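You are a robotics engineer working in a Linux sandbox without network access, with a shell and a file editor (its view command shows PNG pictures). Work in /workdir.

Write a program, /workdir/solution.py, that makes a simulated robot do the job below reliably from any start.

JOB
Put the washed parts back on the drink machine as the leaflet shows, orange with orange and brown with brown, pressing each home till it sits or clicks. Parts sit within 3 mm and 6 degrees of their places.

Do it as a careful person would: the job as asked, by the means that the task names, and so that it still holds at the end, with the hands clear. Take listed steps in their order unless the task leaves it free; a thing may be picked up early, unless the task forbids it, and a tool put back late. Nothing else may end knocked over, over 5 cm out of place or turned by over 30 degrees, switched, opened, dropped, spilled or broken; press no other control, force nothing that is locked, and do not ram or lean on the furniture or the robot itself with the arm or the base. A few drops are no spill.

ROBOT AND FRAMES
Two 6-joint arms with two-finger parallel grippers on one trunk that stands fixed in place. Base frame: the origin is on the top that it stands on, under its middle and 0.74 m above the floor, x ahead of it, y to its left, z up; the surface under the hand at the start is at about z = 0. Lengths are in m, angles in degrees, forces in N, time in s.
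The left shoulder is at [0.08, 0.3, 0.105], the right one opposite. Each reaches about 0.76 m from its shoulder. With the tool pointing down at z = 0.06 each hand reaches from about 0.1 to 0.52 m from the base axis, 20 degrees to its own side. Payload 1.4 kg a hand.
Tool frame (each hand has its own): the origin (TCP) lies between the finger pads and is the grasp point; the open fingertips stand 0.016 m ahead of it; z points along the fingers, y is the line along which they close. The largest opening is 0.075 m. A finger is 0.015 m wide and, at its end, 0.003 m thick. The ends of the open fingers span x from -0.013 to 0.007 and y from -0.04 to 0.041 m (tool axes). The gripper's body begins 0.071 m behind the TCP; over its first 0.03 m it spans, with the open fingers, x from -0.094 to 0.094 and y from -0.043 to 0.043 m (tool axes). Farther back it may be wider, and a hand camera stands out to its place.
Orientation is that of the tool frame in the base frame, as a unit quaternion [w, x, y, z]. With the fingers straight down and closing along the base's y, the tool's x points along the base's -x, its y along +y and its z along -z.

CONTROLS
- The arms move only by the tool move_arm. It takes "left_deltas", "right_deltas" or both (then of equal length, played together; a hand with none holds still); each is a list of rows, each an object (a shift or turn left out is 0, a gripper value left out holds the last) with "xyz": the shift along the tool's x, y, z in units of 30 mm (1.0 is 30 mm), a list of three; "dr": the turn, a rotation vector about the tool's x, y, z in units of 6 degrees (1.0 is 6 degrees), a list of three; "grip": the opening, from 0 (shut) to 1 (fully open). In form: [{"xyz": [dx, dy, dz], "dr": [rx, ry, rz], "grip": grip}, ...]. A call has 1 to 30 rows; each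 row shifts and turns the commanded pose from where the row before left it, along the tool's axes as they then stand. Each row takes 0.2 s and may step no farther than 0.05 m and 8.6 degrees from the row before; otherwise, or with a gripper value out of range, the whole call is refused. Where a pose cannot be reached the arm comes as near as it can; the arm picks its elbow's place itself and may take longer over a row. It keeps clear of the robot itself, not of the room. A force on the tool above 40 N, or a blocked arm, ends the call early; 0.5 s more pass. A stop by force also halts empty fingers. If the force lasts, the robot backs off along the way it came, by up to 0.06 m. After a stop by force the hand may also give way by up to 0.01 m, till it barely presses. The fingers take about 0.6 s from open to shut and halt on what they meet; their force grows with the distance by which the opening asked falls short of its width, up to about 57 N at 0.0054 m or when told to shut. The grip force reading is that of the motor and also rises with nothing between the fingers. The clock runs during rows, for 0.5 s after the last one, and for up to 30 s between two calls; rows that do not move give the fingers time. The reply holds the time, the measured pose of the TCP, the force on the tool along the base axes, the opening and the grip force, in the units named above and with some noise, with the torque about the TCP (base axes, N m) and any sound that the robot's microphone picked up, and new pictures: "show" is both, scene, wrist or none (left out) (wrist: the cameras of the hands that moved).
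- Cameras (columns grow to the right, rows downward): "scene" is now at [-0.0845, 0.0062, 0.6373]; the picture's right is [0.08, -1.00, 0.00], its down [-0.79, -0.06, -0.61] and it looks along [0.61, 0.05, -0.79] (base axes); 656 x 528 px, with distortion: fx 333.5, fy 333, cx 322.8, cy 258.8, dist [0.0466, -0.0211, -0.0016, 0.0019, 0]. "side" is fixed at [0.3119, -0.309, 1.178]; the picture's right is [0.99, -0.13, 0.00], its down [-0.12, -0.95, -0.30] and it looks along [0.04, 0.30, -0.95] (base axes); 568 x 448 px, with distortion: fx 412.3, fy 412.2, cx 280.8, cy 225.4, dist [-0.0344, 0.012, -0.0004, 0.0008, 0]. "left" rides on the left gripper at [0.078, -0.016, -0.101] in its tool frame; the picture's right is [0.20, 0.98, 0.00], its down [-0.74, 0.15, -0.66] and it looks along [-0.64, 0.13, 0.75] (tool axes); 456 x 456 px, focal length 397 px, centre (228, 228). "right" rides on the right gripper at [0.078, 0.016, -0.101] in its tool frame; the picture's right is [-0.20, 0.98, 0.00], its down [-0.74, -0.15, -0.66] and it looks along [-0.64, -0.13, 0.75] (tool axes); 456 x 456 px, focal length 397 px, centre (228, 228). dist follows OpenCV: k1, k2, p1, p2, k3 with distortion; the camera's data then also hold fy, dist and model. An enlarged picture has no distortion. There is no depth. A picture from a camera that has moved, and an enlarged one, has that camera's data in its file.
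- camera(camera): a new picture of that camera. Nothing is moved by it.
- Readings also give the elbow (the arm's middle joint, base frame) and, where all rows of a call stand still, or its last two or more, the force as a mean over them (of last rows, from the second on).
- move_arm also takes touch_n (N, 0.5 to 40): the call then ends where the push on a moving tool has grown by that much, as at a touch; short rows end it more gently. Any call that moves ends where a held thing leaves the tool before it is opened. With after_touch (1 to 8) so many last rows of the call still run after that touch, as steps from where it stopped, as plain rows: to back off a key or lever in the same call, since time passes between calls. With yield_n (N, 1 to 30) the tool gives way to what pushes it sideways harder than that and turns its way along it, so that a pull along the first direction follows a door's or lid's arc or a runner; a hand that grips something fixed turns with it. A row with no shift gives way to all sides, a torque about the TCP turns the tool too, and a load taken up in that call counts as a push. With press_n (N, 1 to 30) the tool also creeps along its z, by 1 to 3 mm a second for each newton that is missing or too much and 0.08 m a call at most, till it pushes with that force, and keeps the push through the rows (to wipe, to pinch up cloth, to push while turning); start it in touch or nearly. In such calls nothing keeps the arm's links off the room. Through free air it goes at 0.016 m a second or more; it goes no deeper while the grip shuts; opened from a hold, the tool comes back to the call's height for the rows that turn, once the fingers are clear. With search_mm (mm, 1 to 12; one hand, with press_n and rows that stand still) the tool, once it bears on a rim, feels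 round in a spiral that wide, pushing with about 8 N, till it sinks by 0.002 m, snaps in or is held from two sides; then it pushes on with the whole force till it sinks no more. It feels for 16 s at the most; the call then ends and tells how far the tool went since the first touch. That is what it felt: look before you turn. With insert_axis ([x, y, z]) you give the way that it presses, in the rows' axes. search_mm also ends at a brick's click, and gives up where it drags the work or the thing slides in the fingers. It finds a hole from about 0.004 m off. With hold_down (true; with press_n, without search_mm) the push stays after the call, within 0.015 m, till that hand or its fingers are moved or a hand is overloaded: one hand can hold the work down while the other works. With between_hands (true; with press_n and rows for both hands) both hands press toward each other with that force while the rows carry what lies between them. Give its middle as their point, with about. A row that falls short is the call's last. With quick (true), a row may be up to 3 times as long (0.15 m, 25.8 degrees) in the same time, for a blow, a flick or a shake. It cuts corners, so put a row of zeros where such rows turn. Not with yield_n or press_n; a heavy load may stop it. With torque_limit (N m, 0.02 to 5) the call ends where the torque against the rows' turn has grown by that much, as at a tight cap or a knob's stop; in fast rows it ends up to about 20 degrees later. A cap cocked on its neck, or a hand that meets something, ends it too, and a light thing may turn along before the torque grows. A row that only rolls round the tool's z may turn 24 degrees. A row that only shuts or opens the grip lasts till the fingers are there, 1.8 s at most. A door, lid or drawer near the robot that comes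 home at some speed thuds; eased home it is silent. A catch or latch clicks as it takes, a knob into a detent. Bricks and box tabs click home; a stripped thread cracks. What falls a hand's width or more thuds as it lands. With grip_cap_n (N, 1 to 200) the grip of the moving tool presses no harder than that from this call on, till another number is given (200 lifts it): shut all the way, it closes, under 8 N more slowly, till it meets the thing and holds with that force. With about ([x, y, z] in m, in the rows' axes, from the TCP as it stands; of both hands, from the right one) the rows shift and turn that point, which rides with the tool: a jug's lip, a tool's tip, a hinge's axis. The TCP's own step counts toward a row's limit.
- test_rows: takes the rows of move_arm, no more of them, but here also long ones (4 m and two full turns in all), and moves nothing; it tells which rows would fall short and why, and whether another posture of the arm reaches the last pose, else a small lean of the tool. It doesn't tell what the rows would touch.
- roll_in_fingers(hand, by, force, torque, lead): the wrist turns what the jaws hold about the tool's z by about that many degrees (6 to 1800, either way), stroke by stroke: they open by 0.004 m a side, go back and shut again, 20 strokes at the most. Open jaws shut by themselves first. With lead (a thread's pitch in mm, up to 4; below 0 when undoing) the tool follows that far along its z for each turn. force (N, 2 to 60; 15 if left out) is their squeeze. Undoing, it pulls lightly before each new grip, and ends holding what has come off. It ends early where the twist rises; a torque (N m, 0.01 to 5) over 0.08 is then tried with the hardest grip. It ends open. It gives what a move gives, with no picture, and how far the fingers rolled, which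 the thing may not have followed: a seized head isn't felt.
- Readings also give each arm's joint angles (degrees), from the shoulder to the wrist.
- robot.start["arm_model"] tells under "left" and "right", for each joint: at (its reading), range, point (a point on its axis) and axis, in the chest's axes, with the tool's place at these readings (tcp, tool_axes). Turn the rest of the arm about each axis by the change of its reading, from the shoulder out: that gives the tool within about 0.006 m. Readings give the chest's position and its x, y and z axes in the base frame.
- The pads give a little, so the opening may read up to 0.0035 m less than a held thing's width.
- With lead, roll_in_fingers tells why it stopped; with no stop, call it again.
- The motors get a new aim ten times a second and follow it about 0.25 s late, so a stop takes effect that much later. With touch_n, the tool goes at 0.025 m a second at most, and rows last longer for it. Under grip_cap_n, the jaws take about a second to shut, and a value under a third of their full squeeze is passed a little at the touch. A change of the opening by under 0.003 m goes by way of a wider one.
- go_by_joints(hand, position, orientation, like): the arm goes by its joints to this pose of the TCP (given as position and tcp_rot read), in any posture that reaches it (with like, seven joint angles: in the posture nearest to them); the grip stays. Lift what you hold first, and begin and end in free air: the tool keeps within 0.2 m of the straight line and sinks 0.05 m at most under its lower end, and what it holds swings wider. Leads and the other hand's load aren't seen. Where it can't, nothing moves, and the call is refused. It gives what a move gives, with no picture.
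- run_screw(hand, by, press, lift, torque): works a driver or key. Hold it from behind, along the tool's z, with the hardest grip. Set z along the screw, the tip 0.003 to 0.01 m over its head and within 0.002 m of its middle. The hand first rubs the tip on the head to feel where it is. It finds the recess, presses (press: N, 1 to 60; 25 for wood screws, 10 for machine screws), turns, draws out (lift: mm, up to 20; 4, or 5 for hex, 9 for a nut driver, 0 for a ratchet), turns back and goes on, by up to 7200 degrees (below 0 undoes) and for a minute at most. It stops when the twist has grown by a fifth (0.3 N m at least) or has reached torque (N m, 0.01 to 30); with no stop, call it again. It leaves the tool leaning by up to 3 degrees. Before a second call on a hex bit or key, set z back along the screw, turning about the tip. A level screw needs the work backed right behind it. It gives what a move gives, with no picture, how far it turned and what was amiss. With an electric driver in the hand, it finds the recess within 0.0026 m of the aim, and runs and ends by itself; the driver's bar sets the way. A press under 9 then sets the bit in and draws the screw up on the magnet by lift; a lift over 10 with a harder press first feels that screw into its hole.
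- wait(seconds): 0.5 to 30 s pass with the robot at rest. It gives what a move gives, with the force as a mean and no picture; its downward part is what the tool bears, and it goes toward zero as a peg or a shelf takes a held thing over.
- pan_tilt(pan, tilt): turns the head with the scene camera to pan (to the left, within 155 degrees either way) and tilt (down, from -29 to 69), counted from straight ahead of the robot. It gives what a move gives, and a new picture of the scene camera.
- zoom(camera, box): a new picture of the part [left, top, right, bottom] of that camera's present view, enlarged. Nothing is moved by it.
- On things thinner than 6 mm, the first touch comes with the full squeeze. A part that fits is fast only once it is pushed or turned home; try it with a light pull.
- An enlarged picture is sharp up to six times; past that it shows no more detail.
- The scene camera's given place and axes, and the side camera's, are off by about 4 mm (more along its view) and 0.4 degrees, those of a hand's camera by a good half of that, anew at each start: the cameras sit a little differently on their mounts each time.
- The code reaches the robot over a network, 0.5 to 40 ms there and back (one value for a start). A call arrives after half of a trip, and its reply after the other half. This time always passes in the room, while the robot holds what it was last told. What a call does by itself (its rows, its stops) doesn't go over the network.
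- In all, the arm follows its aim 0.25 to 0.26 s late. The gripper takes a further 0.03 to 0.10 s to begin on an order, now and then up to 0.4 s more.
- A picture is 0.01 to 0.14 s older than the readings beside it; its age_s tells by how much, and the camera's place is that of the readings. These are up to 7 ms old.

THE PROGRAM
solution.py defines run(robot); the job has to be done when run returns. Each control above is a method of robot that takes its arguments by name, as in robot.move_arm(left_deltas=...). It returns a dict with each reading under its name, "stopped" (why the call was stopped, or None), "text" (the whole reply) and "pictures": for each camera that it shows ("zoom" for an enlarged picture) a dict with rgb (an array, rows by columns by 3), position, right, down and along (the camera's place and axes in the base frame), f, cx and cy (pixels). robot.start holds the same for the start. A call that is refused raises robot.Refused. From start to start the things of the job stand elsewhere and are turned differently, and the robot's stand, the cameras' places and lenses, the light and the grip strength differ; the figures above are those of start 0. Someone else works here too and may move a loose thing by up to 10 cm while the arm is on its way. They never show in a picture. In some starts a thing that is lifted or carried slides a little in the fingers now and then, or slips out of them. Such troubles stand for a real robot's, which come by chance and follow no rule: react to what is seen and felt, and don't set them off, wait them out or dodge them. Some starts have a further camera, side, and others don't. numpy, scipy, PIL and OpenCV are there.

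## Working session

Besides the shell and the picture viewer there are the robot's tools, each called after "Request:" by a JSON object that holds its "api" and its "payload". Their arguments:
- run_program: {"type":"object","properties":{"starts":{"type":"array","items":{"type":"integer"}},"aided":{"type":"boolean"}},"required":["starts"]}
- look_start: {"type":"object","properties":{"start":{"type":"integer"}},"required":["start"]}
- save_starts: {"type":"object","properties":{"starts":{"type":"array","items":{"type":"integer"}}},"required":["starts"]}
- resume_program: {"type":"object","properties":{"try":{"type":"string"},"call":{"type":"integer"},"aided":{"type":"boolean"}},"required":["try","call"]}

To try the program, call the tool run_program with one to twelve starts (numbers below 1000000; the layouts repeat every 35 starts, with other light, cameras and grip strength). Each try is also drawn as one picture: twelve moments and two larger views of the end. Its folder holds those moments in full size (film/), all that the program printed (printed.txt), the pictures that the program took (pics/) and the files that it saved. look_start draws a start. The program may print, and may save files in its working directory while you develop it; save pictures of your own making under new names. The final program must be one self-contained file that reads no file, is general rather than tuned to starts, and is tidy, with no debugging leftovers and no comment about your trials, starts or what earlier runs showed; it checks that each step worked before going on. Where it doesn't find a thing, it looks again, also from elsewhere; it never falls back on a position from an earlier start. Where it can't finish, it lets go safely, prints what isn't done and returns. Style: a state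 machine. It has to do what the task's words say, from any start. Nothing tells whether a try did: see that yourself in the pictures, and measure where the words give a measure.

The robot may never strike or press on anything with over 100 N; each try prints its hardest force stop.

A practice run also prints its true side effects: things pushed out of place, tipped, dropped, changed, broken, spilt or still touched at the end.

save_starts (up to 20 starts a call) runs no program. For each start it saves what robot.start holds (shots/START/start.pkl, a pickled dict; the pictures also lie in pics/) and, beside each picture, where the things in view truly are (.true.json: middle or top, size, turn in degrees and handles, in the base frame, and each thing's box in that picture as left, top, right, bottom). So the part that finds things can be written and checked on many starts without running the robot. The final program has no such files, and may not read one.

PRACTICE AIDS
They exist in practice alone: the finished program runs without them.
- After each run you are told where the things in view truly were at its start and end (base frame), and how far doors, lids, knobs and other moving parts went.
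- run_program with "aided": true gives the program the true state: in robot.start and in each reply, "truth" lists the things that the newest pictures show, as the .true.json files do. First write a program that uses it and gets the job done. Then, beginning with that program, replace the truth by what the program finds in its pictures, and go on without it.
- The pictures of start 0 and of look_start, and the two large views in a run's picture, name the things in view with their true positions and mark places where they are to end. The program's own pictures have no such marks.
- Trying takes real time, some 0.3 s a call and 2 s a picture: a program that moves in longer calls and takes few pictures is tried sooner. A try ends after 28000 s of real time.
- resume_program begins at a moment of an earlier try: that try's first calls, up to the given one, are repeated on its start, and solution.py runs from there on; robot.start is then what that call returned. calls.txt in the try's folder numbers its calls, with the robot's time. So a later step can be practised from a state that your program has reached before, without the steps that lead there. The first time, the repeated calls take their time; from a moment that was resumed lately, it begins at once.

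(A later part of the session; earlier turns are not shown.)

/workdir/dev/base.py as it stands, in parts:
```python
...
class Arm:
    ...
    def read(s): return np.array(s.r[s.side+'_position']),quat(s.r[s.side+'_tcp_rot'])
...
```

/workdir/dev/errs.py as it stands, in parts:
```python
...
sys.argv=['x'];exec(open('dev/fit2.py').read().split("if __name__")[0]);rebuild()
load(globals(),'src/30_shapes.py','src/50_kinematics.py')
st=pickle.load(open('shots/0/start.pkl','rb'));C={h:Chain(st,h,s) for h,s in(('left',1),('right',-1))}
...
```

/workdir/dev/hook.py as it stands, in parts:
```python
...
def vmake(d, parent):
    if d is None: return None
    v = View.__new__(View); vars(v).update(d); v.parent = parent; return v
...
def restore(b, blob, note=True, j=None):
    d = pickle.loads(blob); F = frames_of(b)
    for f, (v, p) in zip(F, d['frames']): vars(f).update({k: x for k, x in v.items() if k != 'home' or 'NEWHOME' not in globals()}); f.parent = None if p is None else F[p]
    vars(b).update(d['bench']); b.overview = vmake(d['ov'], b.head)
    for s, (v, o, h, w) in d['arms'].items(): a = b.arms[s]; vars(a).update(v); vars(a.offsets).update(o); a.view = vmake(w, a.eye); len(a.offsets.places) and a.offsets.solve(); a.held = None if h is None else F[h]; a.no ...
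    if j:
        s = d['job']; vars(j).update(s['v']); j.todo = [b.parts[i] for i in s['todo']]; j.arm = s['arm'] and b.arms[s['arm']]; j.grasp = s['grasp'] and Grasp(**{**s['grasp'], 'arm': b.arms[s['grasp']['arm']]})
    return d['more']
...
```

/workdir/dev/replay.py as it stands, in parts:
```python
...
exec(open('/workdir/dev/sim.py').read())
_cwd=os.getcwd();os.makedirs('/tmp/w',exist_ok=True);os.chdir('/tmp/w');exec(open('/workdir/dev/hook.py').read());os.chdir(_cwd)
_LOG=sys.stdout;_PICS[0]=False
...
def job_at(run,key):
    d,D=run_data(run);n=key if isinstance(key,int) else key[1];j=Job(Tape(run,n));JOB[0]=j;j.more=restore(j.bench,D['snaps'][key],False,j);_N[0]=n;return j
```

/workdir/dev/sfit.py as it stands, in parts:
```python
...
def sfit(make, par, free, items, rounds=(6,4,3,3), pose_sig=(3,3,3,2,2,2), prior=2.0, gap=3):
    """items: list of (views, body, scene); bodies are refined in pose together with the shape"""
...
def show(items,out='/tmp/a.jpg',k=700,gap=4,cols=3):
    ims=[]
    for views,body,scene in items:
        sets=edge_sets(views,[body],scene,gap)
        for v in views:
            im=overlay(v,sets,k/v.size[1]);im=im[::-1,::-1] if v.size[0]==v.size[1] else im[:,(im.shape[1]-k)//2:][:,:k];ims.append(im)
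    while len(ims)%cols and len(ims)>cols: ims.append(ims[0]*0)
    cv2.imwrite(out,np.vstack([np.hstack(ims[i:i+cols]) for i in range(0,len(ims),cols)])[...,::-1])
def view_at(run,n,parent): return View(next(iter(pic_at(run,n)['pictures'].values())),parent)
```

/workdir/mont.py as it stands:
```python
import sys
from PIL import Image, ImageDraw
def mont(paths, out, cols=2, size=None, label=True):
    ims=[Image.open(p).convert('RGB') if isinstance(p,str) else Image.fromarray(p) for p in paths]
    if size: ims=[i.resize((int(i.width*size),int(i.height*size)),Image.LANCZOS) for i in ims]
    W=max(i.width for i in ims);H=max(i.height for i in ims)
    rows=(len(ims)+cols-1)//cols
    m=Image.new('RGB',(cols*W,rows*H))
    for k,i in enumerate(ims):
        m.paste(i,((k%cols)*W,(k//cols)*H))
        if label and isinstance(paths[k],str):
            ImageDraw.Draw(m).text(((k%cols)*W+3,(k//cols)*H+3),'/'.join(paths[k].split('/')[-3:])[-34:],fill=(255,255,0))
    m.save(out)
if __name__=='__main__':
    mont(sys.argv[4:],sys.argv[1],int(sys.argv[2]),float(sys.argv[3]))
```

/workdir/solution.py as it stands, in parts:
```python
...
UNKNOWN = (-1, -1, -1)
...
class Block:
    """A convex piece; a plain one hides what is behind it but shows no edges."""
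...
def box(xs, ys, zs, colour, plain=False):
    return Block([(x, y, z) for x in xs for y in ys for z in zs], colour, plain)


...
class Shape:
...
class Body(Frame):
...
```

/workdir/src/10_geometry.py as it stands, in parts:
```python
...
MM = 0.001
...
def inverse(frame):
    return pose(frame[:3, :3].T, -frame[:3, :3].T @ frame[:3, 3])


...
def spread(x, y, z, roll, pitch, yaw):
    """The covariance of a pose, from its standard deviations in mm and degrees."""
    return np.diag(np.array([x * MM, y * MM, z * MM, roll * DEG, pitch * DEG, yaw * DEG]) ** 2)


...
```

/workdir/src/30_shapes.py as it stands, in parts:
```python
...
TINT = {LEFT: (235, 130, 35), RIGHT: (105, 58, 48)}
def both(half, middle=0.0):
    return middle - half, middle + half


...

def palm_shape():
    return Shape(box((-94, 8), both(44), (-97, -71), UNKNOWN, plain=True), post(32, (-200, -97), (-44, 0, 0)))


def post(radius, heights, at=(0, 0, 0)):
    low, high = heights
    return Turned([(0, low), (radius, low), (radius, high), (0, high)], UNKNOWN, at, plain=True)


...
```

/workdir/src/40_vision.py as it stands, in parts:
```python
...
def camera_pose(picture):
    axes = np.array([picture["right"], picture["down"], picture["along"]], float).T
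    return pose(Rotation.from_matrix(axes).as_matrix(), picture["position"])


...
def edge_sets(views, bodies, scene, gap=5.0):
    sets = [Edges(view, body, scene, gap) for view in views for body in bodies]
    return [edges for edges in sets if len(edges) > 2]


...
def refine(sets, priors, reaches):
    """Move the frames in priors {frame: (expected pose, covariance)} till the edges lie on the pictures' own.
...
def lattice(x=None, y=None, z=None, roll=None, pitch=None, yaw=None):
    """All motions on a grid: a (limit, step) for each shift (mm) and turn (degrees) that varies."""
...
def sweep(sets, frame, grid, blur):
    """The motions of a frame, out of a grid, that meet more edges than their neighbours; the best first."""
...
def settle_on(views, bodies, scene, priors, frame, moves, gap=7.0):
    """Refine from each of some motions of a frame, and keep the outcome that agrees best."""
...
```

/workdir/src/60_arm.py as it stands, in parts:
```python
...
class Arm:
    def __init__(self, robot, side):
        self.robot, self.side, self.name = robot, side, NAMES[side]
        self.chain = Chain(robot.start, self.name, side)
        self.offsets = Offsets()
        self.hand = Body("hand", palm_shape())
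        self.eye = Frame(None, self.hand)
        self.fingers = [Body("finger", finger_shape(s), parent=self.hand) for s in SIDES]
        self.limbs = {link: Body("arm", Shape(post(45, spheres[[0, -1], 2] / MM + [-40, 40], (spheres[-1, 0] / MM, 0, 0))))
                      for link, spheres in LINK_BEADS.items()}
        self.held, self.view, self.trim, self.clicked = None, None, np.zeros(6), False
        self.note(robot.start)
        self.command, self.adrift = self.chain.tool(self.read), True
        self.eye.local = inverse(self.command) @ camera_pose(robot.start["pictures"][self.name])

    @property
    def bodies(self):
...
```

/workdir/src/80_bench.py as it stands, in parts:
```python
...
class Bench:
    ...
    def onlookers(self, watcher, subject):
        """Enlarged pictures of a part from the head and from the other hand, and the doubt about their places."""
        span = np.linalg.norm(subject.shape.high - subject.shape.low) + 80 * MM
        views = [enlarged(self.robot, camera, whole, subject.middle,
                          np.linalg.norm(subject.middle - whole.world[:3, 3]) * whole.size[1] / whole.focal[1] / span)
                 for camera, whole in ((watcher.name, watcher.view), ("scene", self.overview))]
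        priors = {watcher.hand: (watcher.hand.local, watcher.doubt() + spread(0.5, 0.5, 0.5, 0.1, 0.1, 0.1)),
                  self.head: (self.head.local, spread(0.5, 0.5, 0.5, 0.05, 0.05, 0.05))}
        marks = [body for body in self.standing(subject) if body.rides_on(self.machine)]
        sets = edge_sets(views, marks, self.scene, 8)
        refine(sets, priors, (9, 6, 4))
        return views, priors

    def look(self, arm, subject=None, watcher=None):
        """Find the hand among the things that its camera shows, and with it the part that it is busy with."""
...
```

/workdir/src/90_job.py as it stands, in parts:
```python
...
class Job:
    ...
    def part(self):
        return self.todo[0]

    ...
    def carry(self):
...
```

```bash
cd /workdir && ./lg 021 | grep -v "\. l 8 t"
```

```text
[116 0s] == align left chute
[123 14s] look l+ 0.66 hand [0.4 0.2 -0.6 0.1 -0. 0.3] subj 0.57 [1.5 -0.2 -0.3 -0. 0.1 0. ] AT [1. -0.2 42.2 -0.1 0.2 -0. ] 5.0s 
[123 14s] == enter left chute
[124 24s] . l 27 t 236.3 F [0.6, 0.9, -2.7] w 40.4/56
[127 30s] look l+ 0.66 hand [-1.3 0.1 1.9 -0.1 0. -0.2] subj 0.57 [-2.1 0.2 0.5 0.1 -0.2 -0.1] AT [0.9 0.9 35.3 -0. -1. 0.4] 6.3s 
[128 37s] == align left chute
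[135 53s] look l+ 0.65 hand [-1.2 0.8 1.1 -0.1 0.1 -0. ] subj 0.63 [-0.7 0.1 -0.2 -0. -0.3 0. ] AT [1. 1.1 12.1 0.1 0.1 0.1] 5.7s 
[141 69s] look l+ 0.66 hand [0. -0.1 0.3 0. 0. 0.1] subj 0.67 [-0.1 0.1 -0. 0.1 -0. 0.1] AT [-0.6 0.1 13.9 0.1 0.1 0.1] 4.9s 
[141 69s] == enter left chute
[142 79s] . l 27 t 271.7 F [-0.7, 1.2, -2.5] w 40.4/57
[145 84s] look l+ 0.64 hand [0.1 0.1 -2.4 0.2 0. 0.1] subj 0.56 [2.4 -0.5 -1.4 -0.6 0.2 -0.3] AT [5.4 -1. 9. -1.7 -0.8 -0. ] 5.5s 
[145 84s] == align left chute
[152 103s] look l+ 0.67 hand [0.1 0.4 0.5 -0.1 -0. -0.1] subj 0.58 [-1. 0.1 0.5 0.1 -0.1 0.3] AT [-1.3 0.7 13.1 0.3 -0. 0.5] 4.8s 
[157 117s] look l+ 0.65 hand [-0. -0.7 1. -0.1 -0. 0. ] subj 0.65 [-1.2 0.4 0.8 0.5 -0.2 -0.1] AT [-1.3 -0.5 12.2 0.7 -0.1 -0. ] 5.8s 
[161 130s] look l+ 0.66 hand [-0. -0.2 -0. 0. -0. 0. ] subj 0.65 [0. 0. 0.1 0. -0.1 0. ] AT [0.4 -0.5 11.8 0.1 -0.1 0.2] 6.4s 
[161 131s] == enter left chute
[162 144s] . l 26 t 308.8 F [1.0, 1.3, -2.4] w 40.4/56
[165 150s] look l+ 0.66 hand [-0.6 0.5 0.2 -0. -0. -0.1] subj 0.64 [0.1 -0. -0.1 0. -0.1 -0.1] AT [2.3 -1.2 7.3 -0.9 -0.5 -0.2] 5.8s 
[165 150s] == press left chute
[166 159s] . l 13 t 315.9 F [1.5, 0.0, 0.6] w 40.4/56 heard: snap
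[167 161s] . l 2 t 316.8 F [0.6, -1.6, 1.8] w 40.4/56
[170 166s] look l+ 0.65 hand [-0.1 0.2 0.6 -0. 0.1 -0.1] subj 0.63 [0. -0.1 0.1 -0.3 -0.2 0. ] AT [2.8 -0.1 1.7 -0.4 -0.8 0.2] 5.7s 
[171 175s] . l 13 t 324.0 F [2.6, 0.5, -1.7] w 40.5/56
[172 176s] . l 2 t 324.9 F [2.2, -1.3, -0.3] w 40.5/56
[175 183s] look l+ 0.62 hand [0. 0.2 -0.8 -0.1 0.1 0. ] subj 0.61 [3.8 0. -0.3 -0.5 -3.3 -0.3] AT [3. -0.1 -1.1 -0.6 -3.3 -0.4] 6.5s 
[175 183s] == release left chute
[176 188s] . l 2 t 330.8 F [1.8, -0.8, 0.4] w 56.4/0
[177 190s] . l 7 t 333.0 F [0.5, -2.3, 1.2] w 56.4/0
[180 196s] look l+ 0.61 hand [1.6 0.4 -3.2 -0.1 0.1 0.2] subj 0.43 [-0.8 0.3 0.3 0.3 0.3 1.5] AT [-0.8 0.3 0.3 0.3 0.3 1.5] 5.6s 
[180 196s] == check left chute
[180 196s] == plan left lid
[180 196s] == pick left lid grasp left 3.3 [-7. 0. 29. 0. 140. 0.] False
[181 201s] . l 21 t 342.5 F [-0.6, -0.7, 1.4] w 29.0/0
[182 202s] look l 0.78 hand [3.6 0.2 -0.6 0.8 -0.2 0.7] subj 0.51 [-2.4 0.9 -0. -0. -0. -0.2] 1.5s 
[183 204s] . l 5 t 344.8 F [1.6, 1.5, -0.2] w 29.0/0
[184 205s] . l 2 t 346.0 F [1.8, 1.9, 0.3] w 12.6/56
[185 206s] look l 0.67 hand [-0.6 0.3 0.9 0.2 0.1 -0. ] subj 0.46 [-0.1 0.3 0.1 -0. -0. -0. ] 1.2s 
[186 208s] . l 6 t 348.4 F [1.1, -0.3, -0.6] w 12.6/56
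[187 209s] look l 0.83 hand [0.4 -0.3 -0.3 0.1 -0. 0. ] subj 0.64 [0.2 -0.5 0.2 -0.1 -0.4 -0. ] 1.1s 
[187 209s] == carry left lid
[188 211s] . r 6 t 351.0 F [0.9, 0.1, 1.9] w 0.0/42
[189 213s] look r 0.67 hand [-0.9 0.7 1. -0.4 0.1 -0.1] 1.6s 
[190 219s] . l 20 t 357.2 F [-5.6, 4.3, -8.8] w 12.6/56
[193 225s] look l+ 0.66 hand [-0.6 -0.2 5.8 -0.5 0.3 1. ] subj 0.55 [-1.4 -0.1 -0. -0.2 0.6 0.1] AT [0.3 1.8 15.4 1. 0.7 -0. ] 6.7s 
[193 226s] == align left lid
[198 239s] look l+ 0.7 hand [1. 1.1 -1.6 0.1 -0. -0.2] subj 0.57 [0.1 0. 0.1 0.2 -0.2 -0.1] AT [-1.1 1.4 8.6 0.3 0.1 0. ] 6.7s 
[205 257s] look l+ 0.7 hand [-0.1 0.6 -0.1 -0.1 -0.1 0.1] subj 0.57 [-0.1 -0.1 -0. -0. 0.1 0. ] AT [1.1 0.6 10. -0.1 -0.2 -0.2] 5.8s 
[212 274s] look l+ 0.71 hand [-0.1 -0.5 0.3 0.1 -0. -0.1] subj 0.58 [0.2 0.1 0.1 -0.1 -0.1 -0.2] AT [0.1 -0.2 6.9 -0.3 -0.2 -0.1] 6.7s 
[212 275s] == enter left lid
[213 283s] . l 26 t 403.2 F [1.0, -1.2, 0.4] w 12.6/56
[216 290s] look l+ 0.74 hand [0.2 -0.5 -0.3 0.2 0. -0. ] subj 0.63 [0.1 0.1 -0.3 0.6 -0.4 -0.2] AT [0.3 0.2 2.3 0.1 -1.1 0.1] 7.7s 
[216 291s] == align left lid
[223 307s] in hand 0.54 False [0. 0. 0. 0. 0. 0.]
[223 307s] look l+ 0.7 hand [0.2 0.5 -0.4 0.1 0.1 -0.2] subj 0.54 [-0.4 -0. 0.2 -0.3 0. 0.1] AT [-0.3 0.1 7.9 -0. 0.2 0.3] 5.6s 
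[223 308s] == enter left lid
[224 316s] . l 26 t 427.0 F [0.9, -0.1, 0.2] w 12.6/56
[227 321s] look l+ 0.73 hand [0.1 -0.4 0.2 0.1 0. 0.1] subj 0.61 [-0.3 -0.1 -0.1 -0.1 0.1 0.1] AT [-0. 0.2 2.7 -0.4 -0.6 -0.2] 5.0s 
[227 321s] == align left lid
[233 336s] in hand 0.54 False [0. 0. 0. 0. 0. 0.]
[233 337s] look l+ 0.7 hand [-0.3 0.6 0.3 -0. 0.1 -0. ] subj 0.54 [0.4 0.1 0.1 0.1 -0.3 0.1] AT [0.9 0.3 8.4 -0.1 -0.2 0.2] 7.3s 
[233 337s] == enter left lid
[234 346s] . l 26 t 448.7 F [0.2, 1.2, -1.9] w 12.6/56
[237 351s] look l+ 0.73 hand [-0.3 0.4 -0. -0. -0.1 -0.1] subj 0.57 [-0.2 -0. -0.2 0. 0.3 -0. ] AT [0. -0.1 3.4 -0.3 -0.3 -0.3] 5.4s 
[237 351s] == align left lid
[241 363s] in hand 0.53 False [0. 0. 0. 0. 0. 0.]
[241 363s] look l+ 0.71 hand [0.6 -0.5 -0.2 0.1 0.1 0.1] subj 0.53 [0.2 0. 0.2 -0. -0.3 -0. ] AT [-0. -0.6 8.7 0. -0.4 -0.2] 6.8s 
[241 364s] == enter left lid
[242 372s] . l 27 t 466.3 F [-3.9, 3.5, -8.2] w 12.6/56
[245 378s] look l+ 0.74 hand [-0.2 0.5 0. -0. -0.1 -0.1] subj 0.63 [-0.1 0.1 -0.2 0.2 0.1 -0.1] AT [0.2 0. 2.1 -0.4 -0.3 0.1] 5.1s 
[245 378s] == press left lid
[246 382s] . l 10 t 472.3 F [1.3, -1.8, -1.6] w 12.6/56 heard: snap
[247 383s] . l 2 t 473.2 F [-0.6, 0.4, -3.0] w 12.6/56
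[250 389s] look l+ 0.75 hand [-0.2 0.1 -0.1 0. -0.1 0. ] subj 0.57 [0.5 0.2 -0.2 0.3 0.1 0.1] AT [0.2 0.5 0.3 0.2 -0.1 0.2] 5.5s 
[250 389s] == release left lid
[251 393s] . l 2 t 478.7 F [1.2, -0.3, -1.0] w 29.7/0
[252 394s] . l 6 t 480.5 F [-0.9, 1.5, -2.7] w 29.7/0
[255 398s] look l+ 0.71 hand [1.2 -0.3 -1.1 0.1 0.1 0.1] subj 0.60 [0.2 0.5 0.2 0.3 0.2 0.2] AT [0.2 0.5 0.2 0.3 0.2 0.2] 4.0s 
[255 398s] == check left lid
[255 398s] == plan 
[255 398s] == finish 
[256 401s] . l 22 t 488.6 F [-0.7, 1.5, 2.1] w 29.7/0
[257 403s] . r 24 t 494.0 F [-0.2, 0.9, 0.2] w 0.0/43
[257 404s] END
```

```bash
cd /workdir; python3 mont.py /tmp/a.jpg 1 0.8 runs/021_start5/v180.jpg runs/021_start5/v223.jpg runs/021_start5/v227.jpg runs/021_start5/v255.jpg
```

```text
(no output)
```

View /tmp/a.jpg

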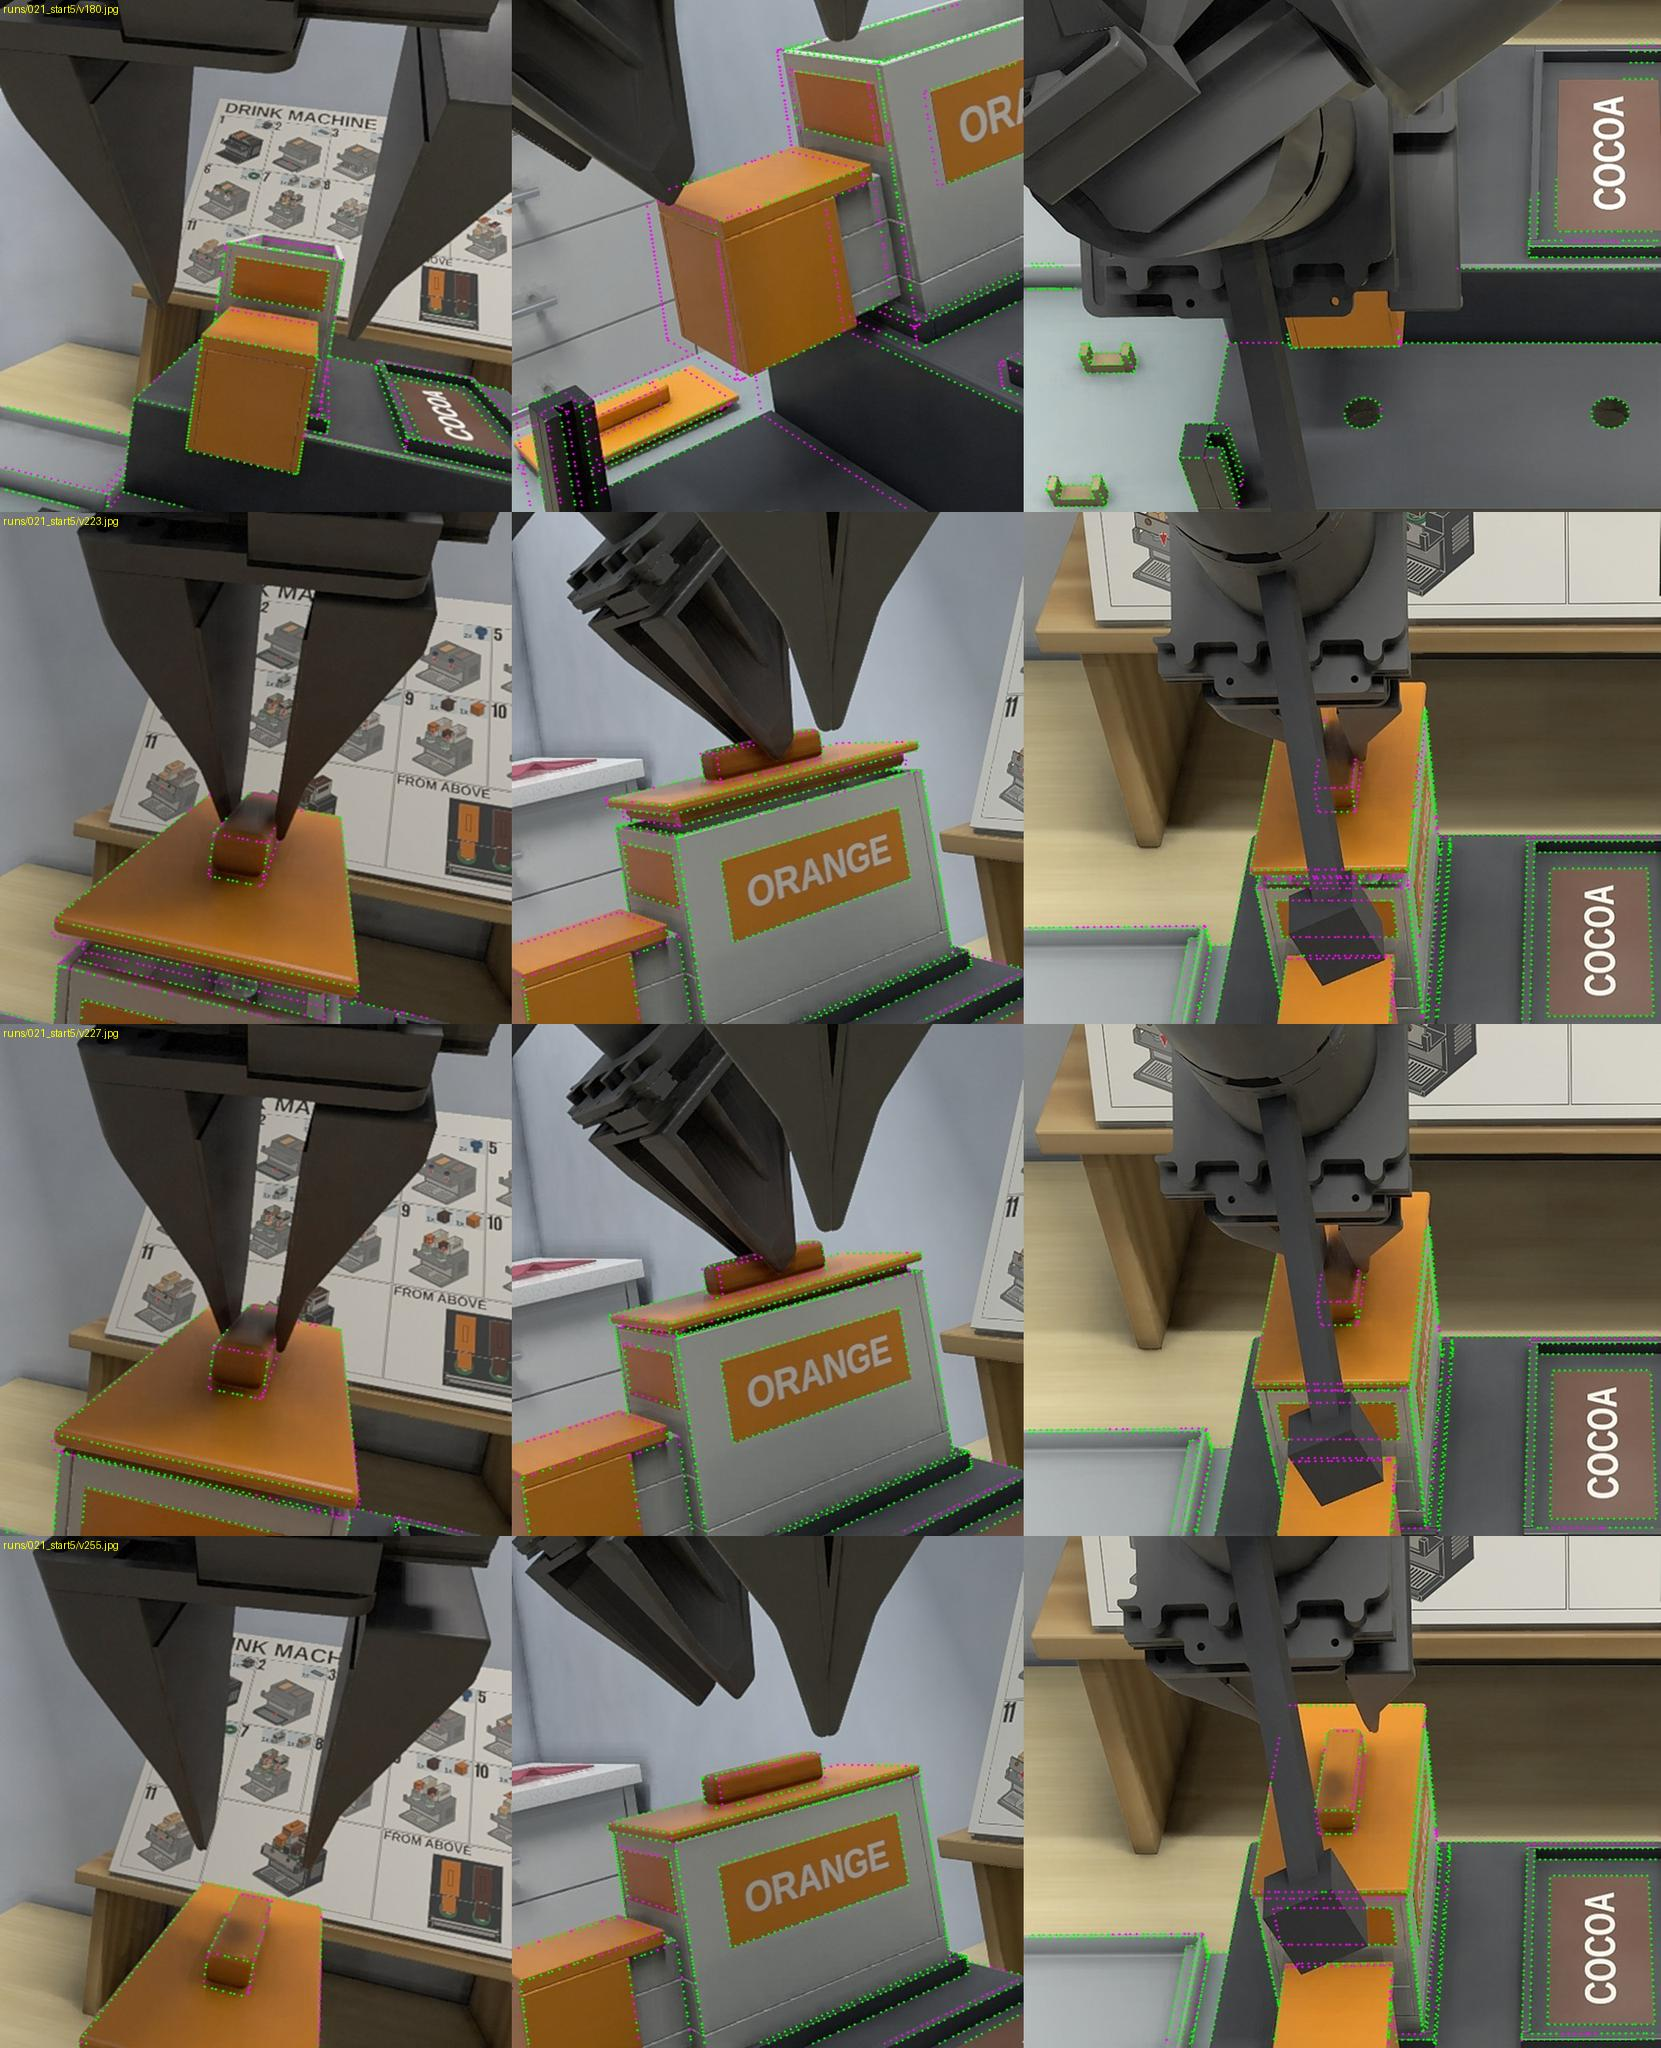

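```bash
cd /workdir && python3 - <<'E'
import cv2,numpy as np
ims=[cv2.imread('runs/021_start5/v%03d.jpg'%n)[:,640:1280] for n in (123,127,141,145,161,165)]
cv2.imwrite('/tmp/a.jpg',np.vstack([np.hstack(ims[:3]),np.hstack(ims[3:])]))
E
```

```text
(no output)
```

View /tmp/a.jpg

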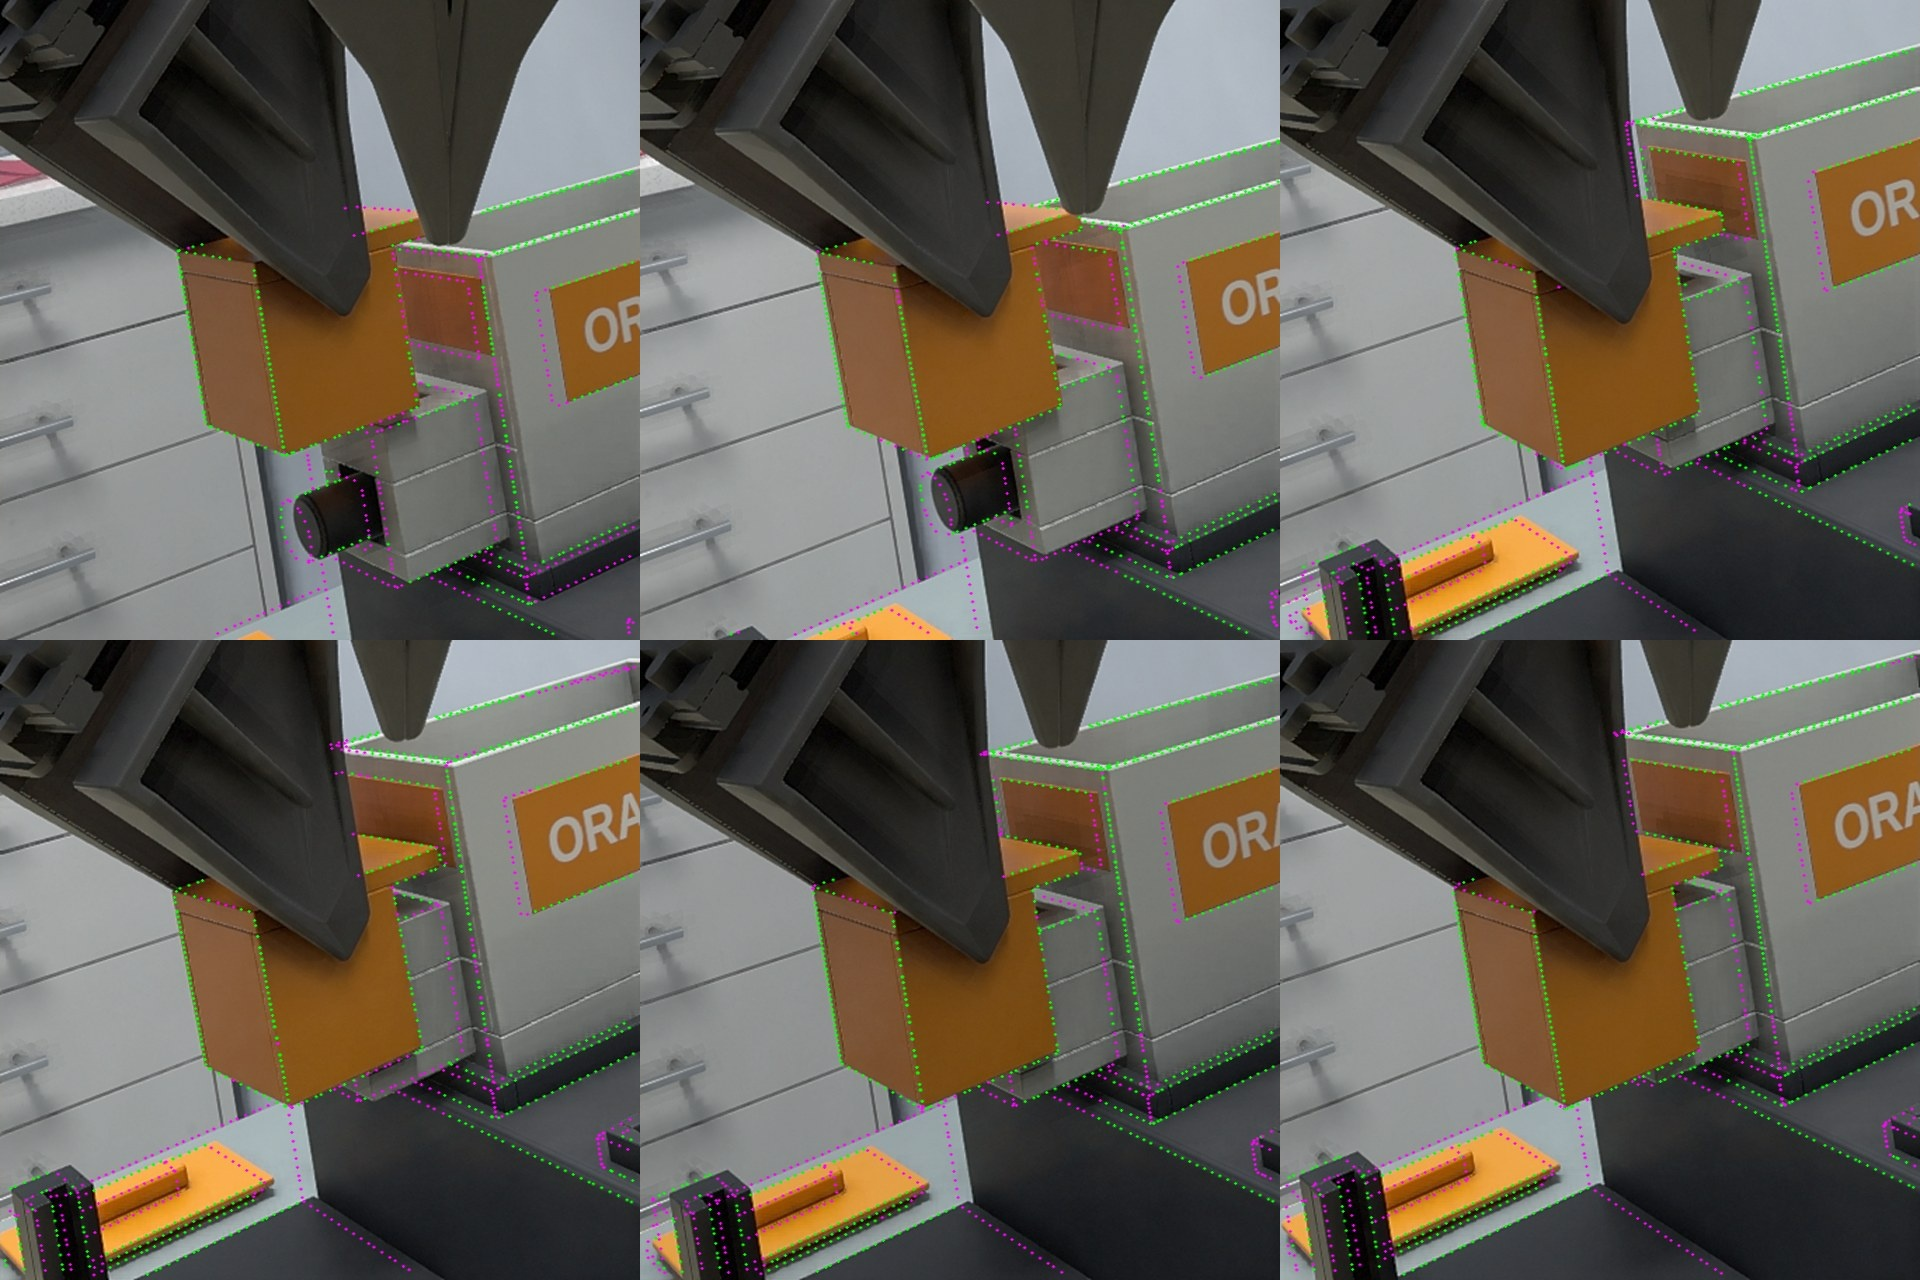

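```bash
cd /workdir && cat > dev/sub.py <<'E'
def sub(p, *pairs):
    p='/workdir/'+p;s=open(p).read()
    for a,b in pairs:
        assert s.count(a)==1,(p,a,s.count(a))
        s=s.replace(a,b)
    open(p,'w').write(s)
def between(p,a,b,new):
    p='/workdir/'+p;s=open(p).read();i=s.index(a);j=s.index(b,i) if b else len(s);open(p,'w').write(s[:i]+new+s[j:])
E
python3 - <<'E'
exec(open('/workdir/dev/sub.py').read())
sub('src/80_bench.py',('''        sets = edge_sets(views, marks, self.scene, 8)
        refine(sets, priors, (9, 6, 4))
''','''        sets = edge_sets(views, marks, self.scene, 8)
        grid = watcher.eye.local @ lattice(roll=(2, 0.1), pitch=(2, 0.1)) @ inverse(watcher.eye.local)
        watcher.hand.local = watcher.hand.local @ sweep(sets, watcher.hand, grid, 2.5)[0]
        refine(sets, priors, (9, 6, 4))
'''))
sub('src/30_shapes.py',('''def palm_shape():
    return Shape(box((-94, 8), both(44), (-97, -71), UNKNOWN, plain=True), post(32, (-200, -97), (-44, 0, 0)))
''','''def hand_shape(mount):
    """The gripper's body, and the camera on its bracket."""
    camera = carry(mount, box(both(15), both(15), (-30, -2), UNKNOWN).corners) / MM
    ends = np.array([(-15, 0, -128), camera.mean(0) - [4, 0, 0]])
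    bracket = [end + [0, y, z] for end in ends for y in both(7) for z in both(7)]
    return Shape(box((-94, 8), both(44), (-97, -71), UNKNOWN, plain=True), post(32, (-200, -97), (-44, 0, 0)),
                 Block(camera, UNKNOWN, plain=True), Block(bracket, UNKNOWN, plain=True))
'''))
sub('src/60_arm.py',('self.hand = Body("hand", palm_shape())','self.hand = Body("hand", None)'),
('''camera_pose(robot.start["pictures"][self.name])
''','''camera_pose(robot.start["pictures"][self.name])
        self.hand.shape = hand_shape(self.eye.local)
'''))
sub('dev/hook.py',("a.view = vmake(w, a.eye);","a.view = vmake(w, a.eye); a.hand.shape = hand_shape(a.eye.local);"))
E
cat > /tmp/c.py <<'E'
exec(open('/workdir/dev/sfit.py').read())
def make(p):
    t=TINT[1]
    plug=[(a*(p['px']-c),b*(p['py']-c),z) for a in(-1,1) for b in(-1,1) for c,z in((0,p['z1']),(0,p['cz']),(p['c'],0))]
    return Shape(box(both(55.9), both(28.7), (p['z1'],p['z2']), t), box(both(p['hx']), both(p['hy']), (p['z2'], p['top']), t),Block(plug,t))
par=dict(px=51.5,py=24.5,z1=5.5,z2=8.7,hx=23.8,hy=6.6,top=20.5,c=1.5,cz=2.5)
items=[]
for run,k,ns in(('021',221,(221,222,223)),('021',191,(191,192)),('021',253,(253,254,255)),('021',182,(182,)),('021',187,(187,)),('018',170,(171,))):
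    for n in ns:
        j=job_at(run,('look',k));b=j.bench;part=[p for p in b.parts if p.title=='left lid'][0];part.shape=make(par)
        v=view_at(run,n,[b.arms[1].eye,b.arms[-1].eye,b.head][n-k])
        mv=sweep(edge_sets([v],[part],b.scene,8),part,lattice((4,.5),(4,.5),(4,.5)),2)
        settle_on([v],[part],b.scene,{part:(part.local,spread(2,2,2,1,1,1))},part,mv[:2]);items.append(([v],part,b.scene))
par=sfit(make,par,list(par),items,(6,5,4,3,3),pose_sig=(1,1,1,.5,.5,.5))
for it in items: it[0][0].rgb=it[0][0].rgb*1.3
show([items[i] for i in(0,1,4,6,8,10)],k=660)
import cProfile,pstats
j=job_at('021',('pre',221));pr=cProfile.Profile();pr.enable();j.look();pr.disable();pstats.Stats(pr).sort_stats('tottime').print_stats(12)
E
python3 /tmp/c.py 2>&1 | cut -c1-170
```

```text
px=51.01(0.34) py=24.07(0.34) z1=4.82(0.09) z2=7.80(0.09) hx=23.95(0.11) hy=6.49(0.06) top=19.84(0.11) c=0.52(0.38) cz=2.69(1.62)
[221 16s]   look l+ 0.73 hand [ 0.1  0.3 -0.6  0.2  0.1 -0.2] subj 0.57 [-0.6  0.   0.1 -0.3  0.1  0.1] AT [-0.6  0.1  7.9 -0.1  0.3  0.3] 7.0s 
         delta [-0.   -1.31  1.86  0.04 -1.37  0.64] machine:0.78/541 pan:0.70/173 Lcanister:0.75/835 Llid:0.57/628 Lchute:0.40/106 mat:0.42/3
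         938562 function calls (919312 primitive calls) in 7.031 seconds

   Ordered by: internal time
   List reduced from 330 to 12 due to restriction <12>

   ncalls  tottime  percall  cumtime  percall filename:lineno(function)
      730    2.013    0.003    2.013    0.003 {remap}
    53952    1.320    0.000    1.320    0.000 {method 'reduce' of 'numpy.ufunc' objects}
    10989    0.671    0.000    2.304    0.000 <string>:261(cast)
      333    0.288    0.001    2.889    0.009 <string>:294(trace)
     1709    0.204    0.000    0.204    0.000 <string>:597(pixels)
    15323    0.134    0.000    0.141    0.000 <string>:61(carry)
      496    0.127    0.000    0.236    0.000 <string>:211(cast)
        3    0.118    0.039    0.576    0.192 <string>:764(sweep)
    14519    0.116    0.000    0.251    0.000 <string>:57(inverse)
      333    0.103    0.000    3.593    0.011 <string>:631(__init__)
       20    0.092    0.005    0.092    0.005 {GaussianBlur}
```

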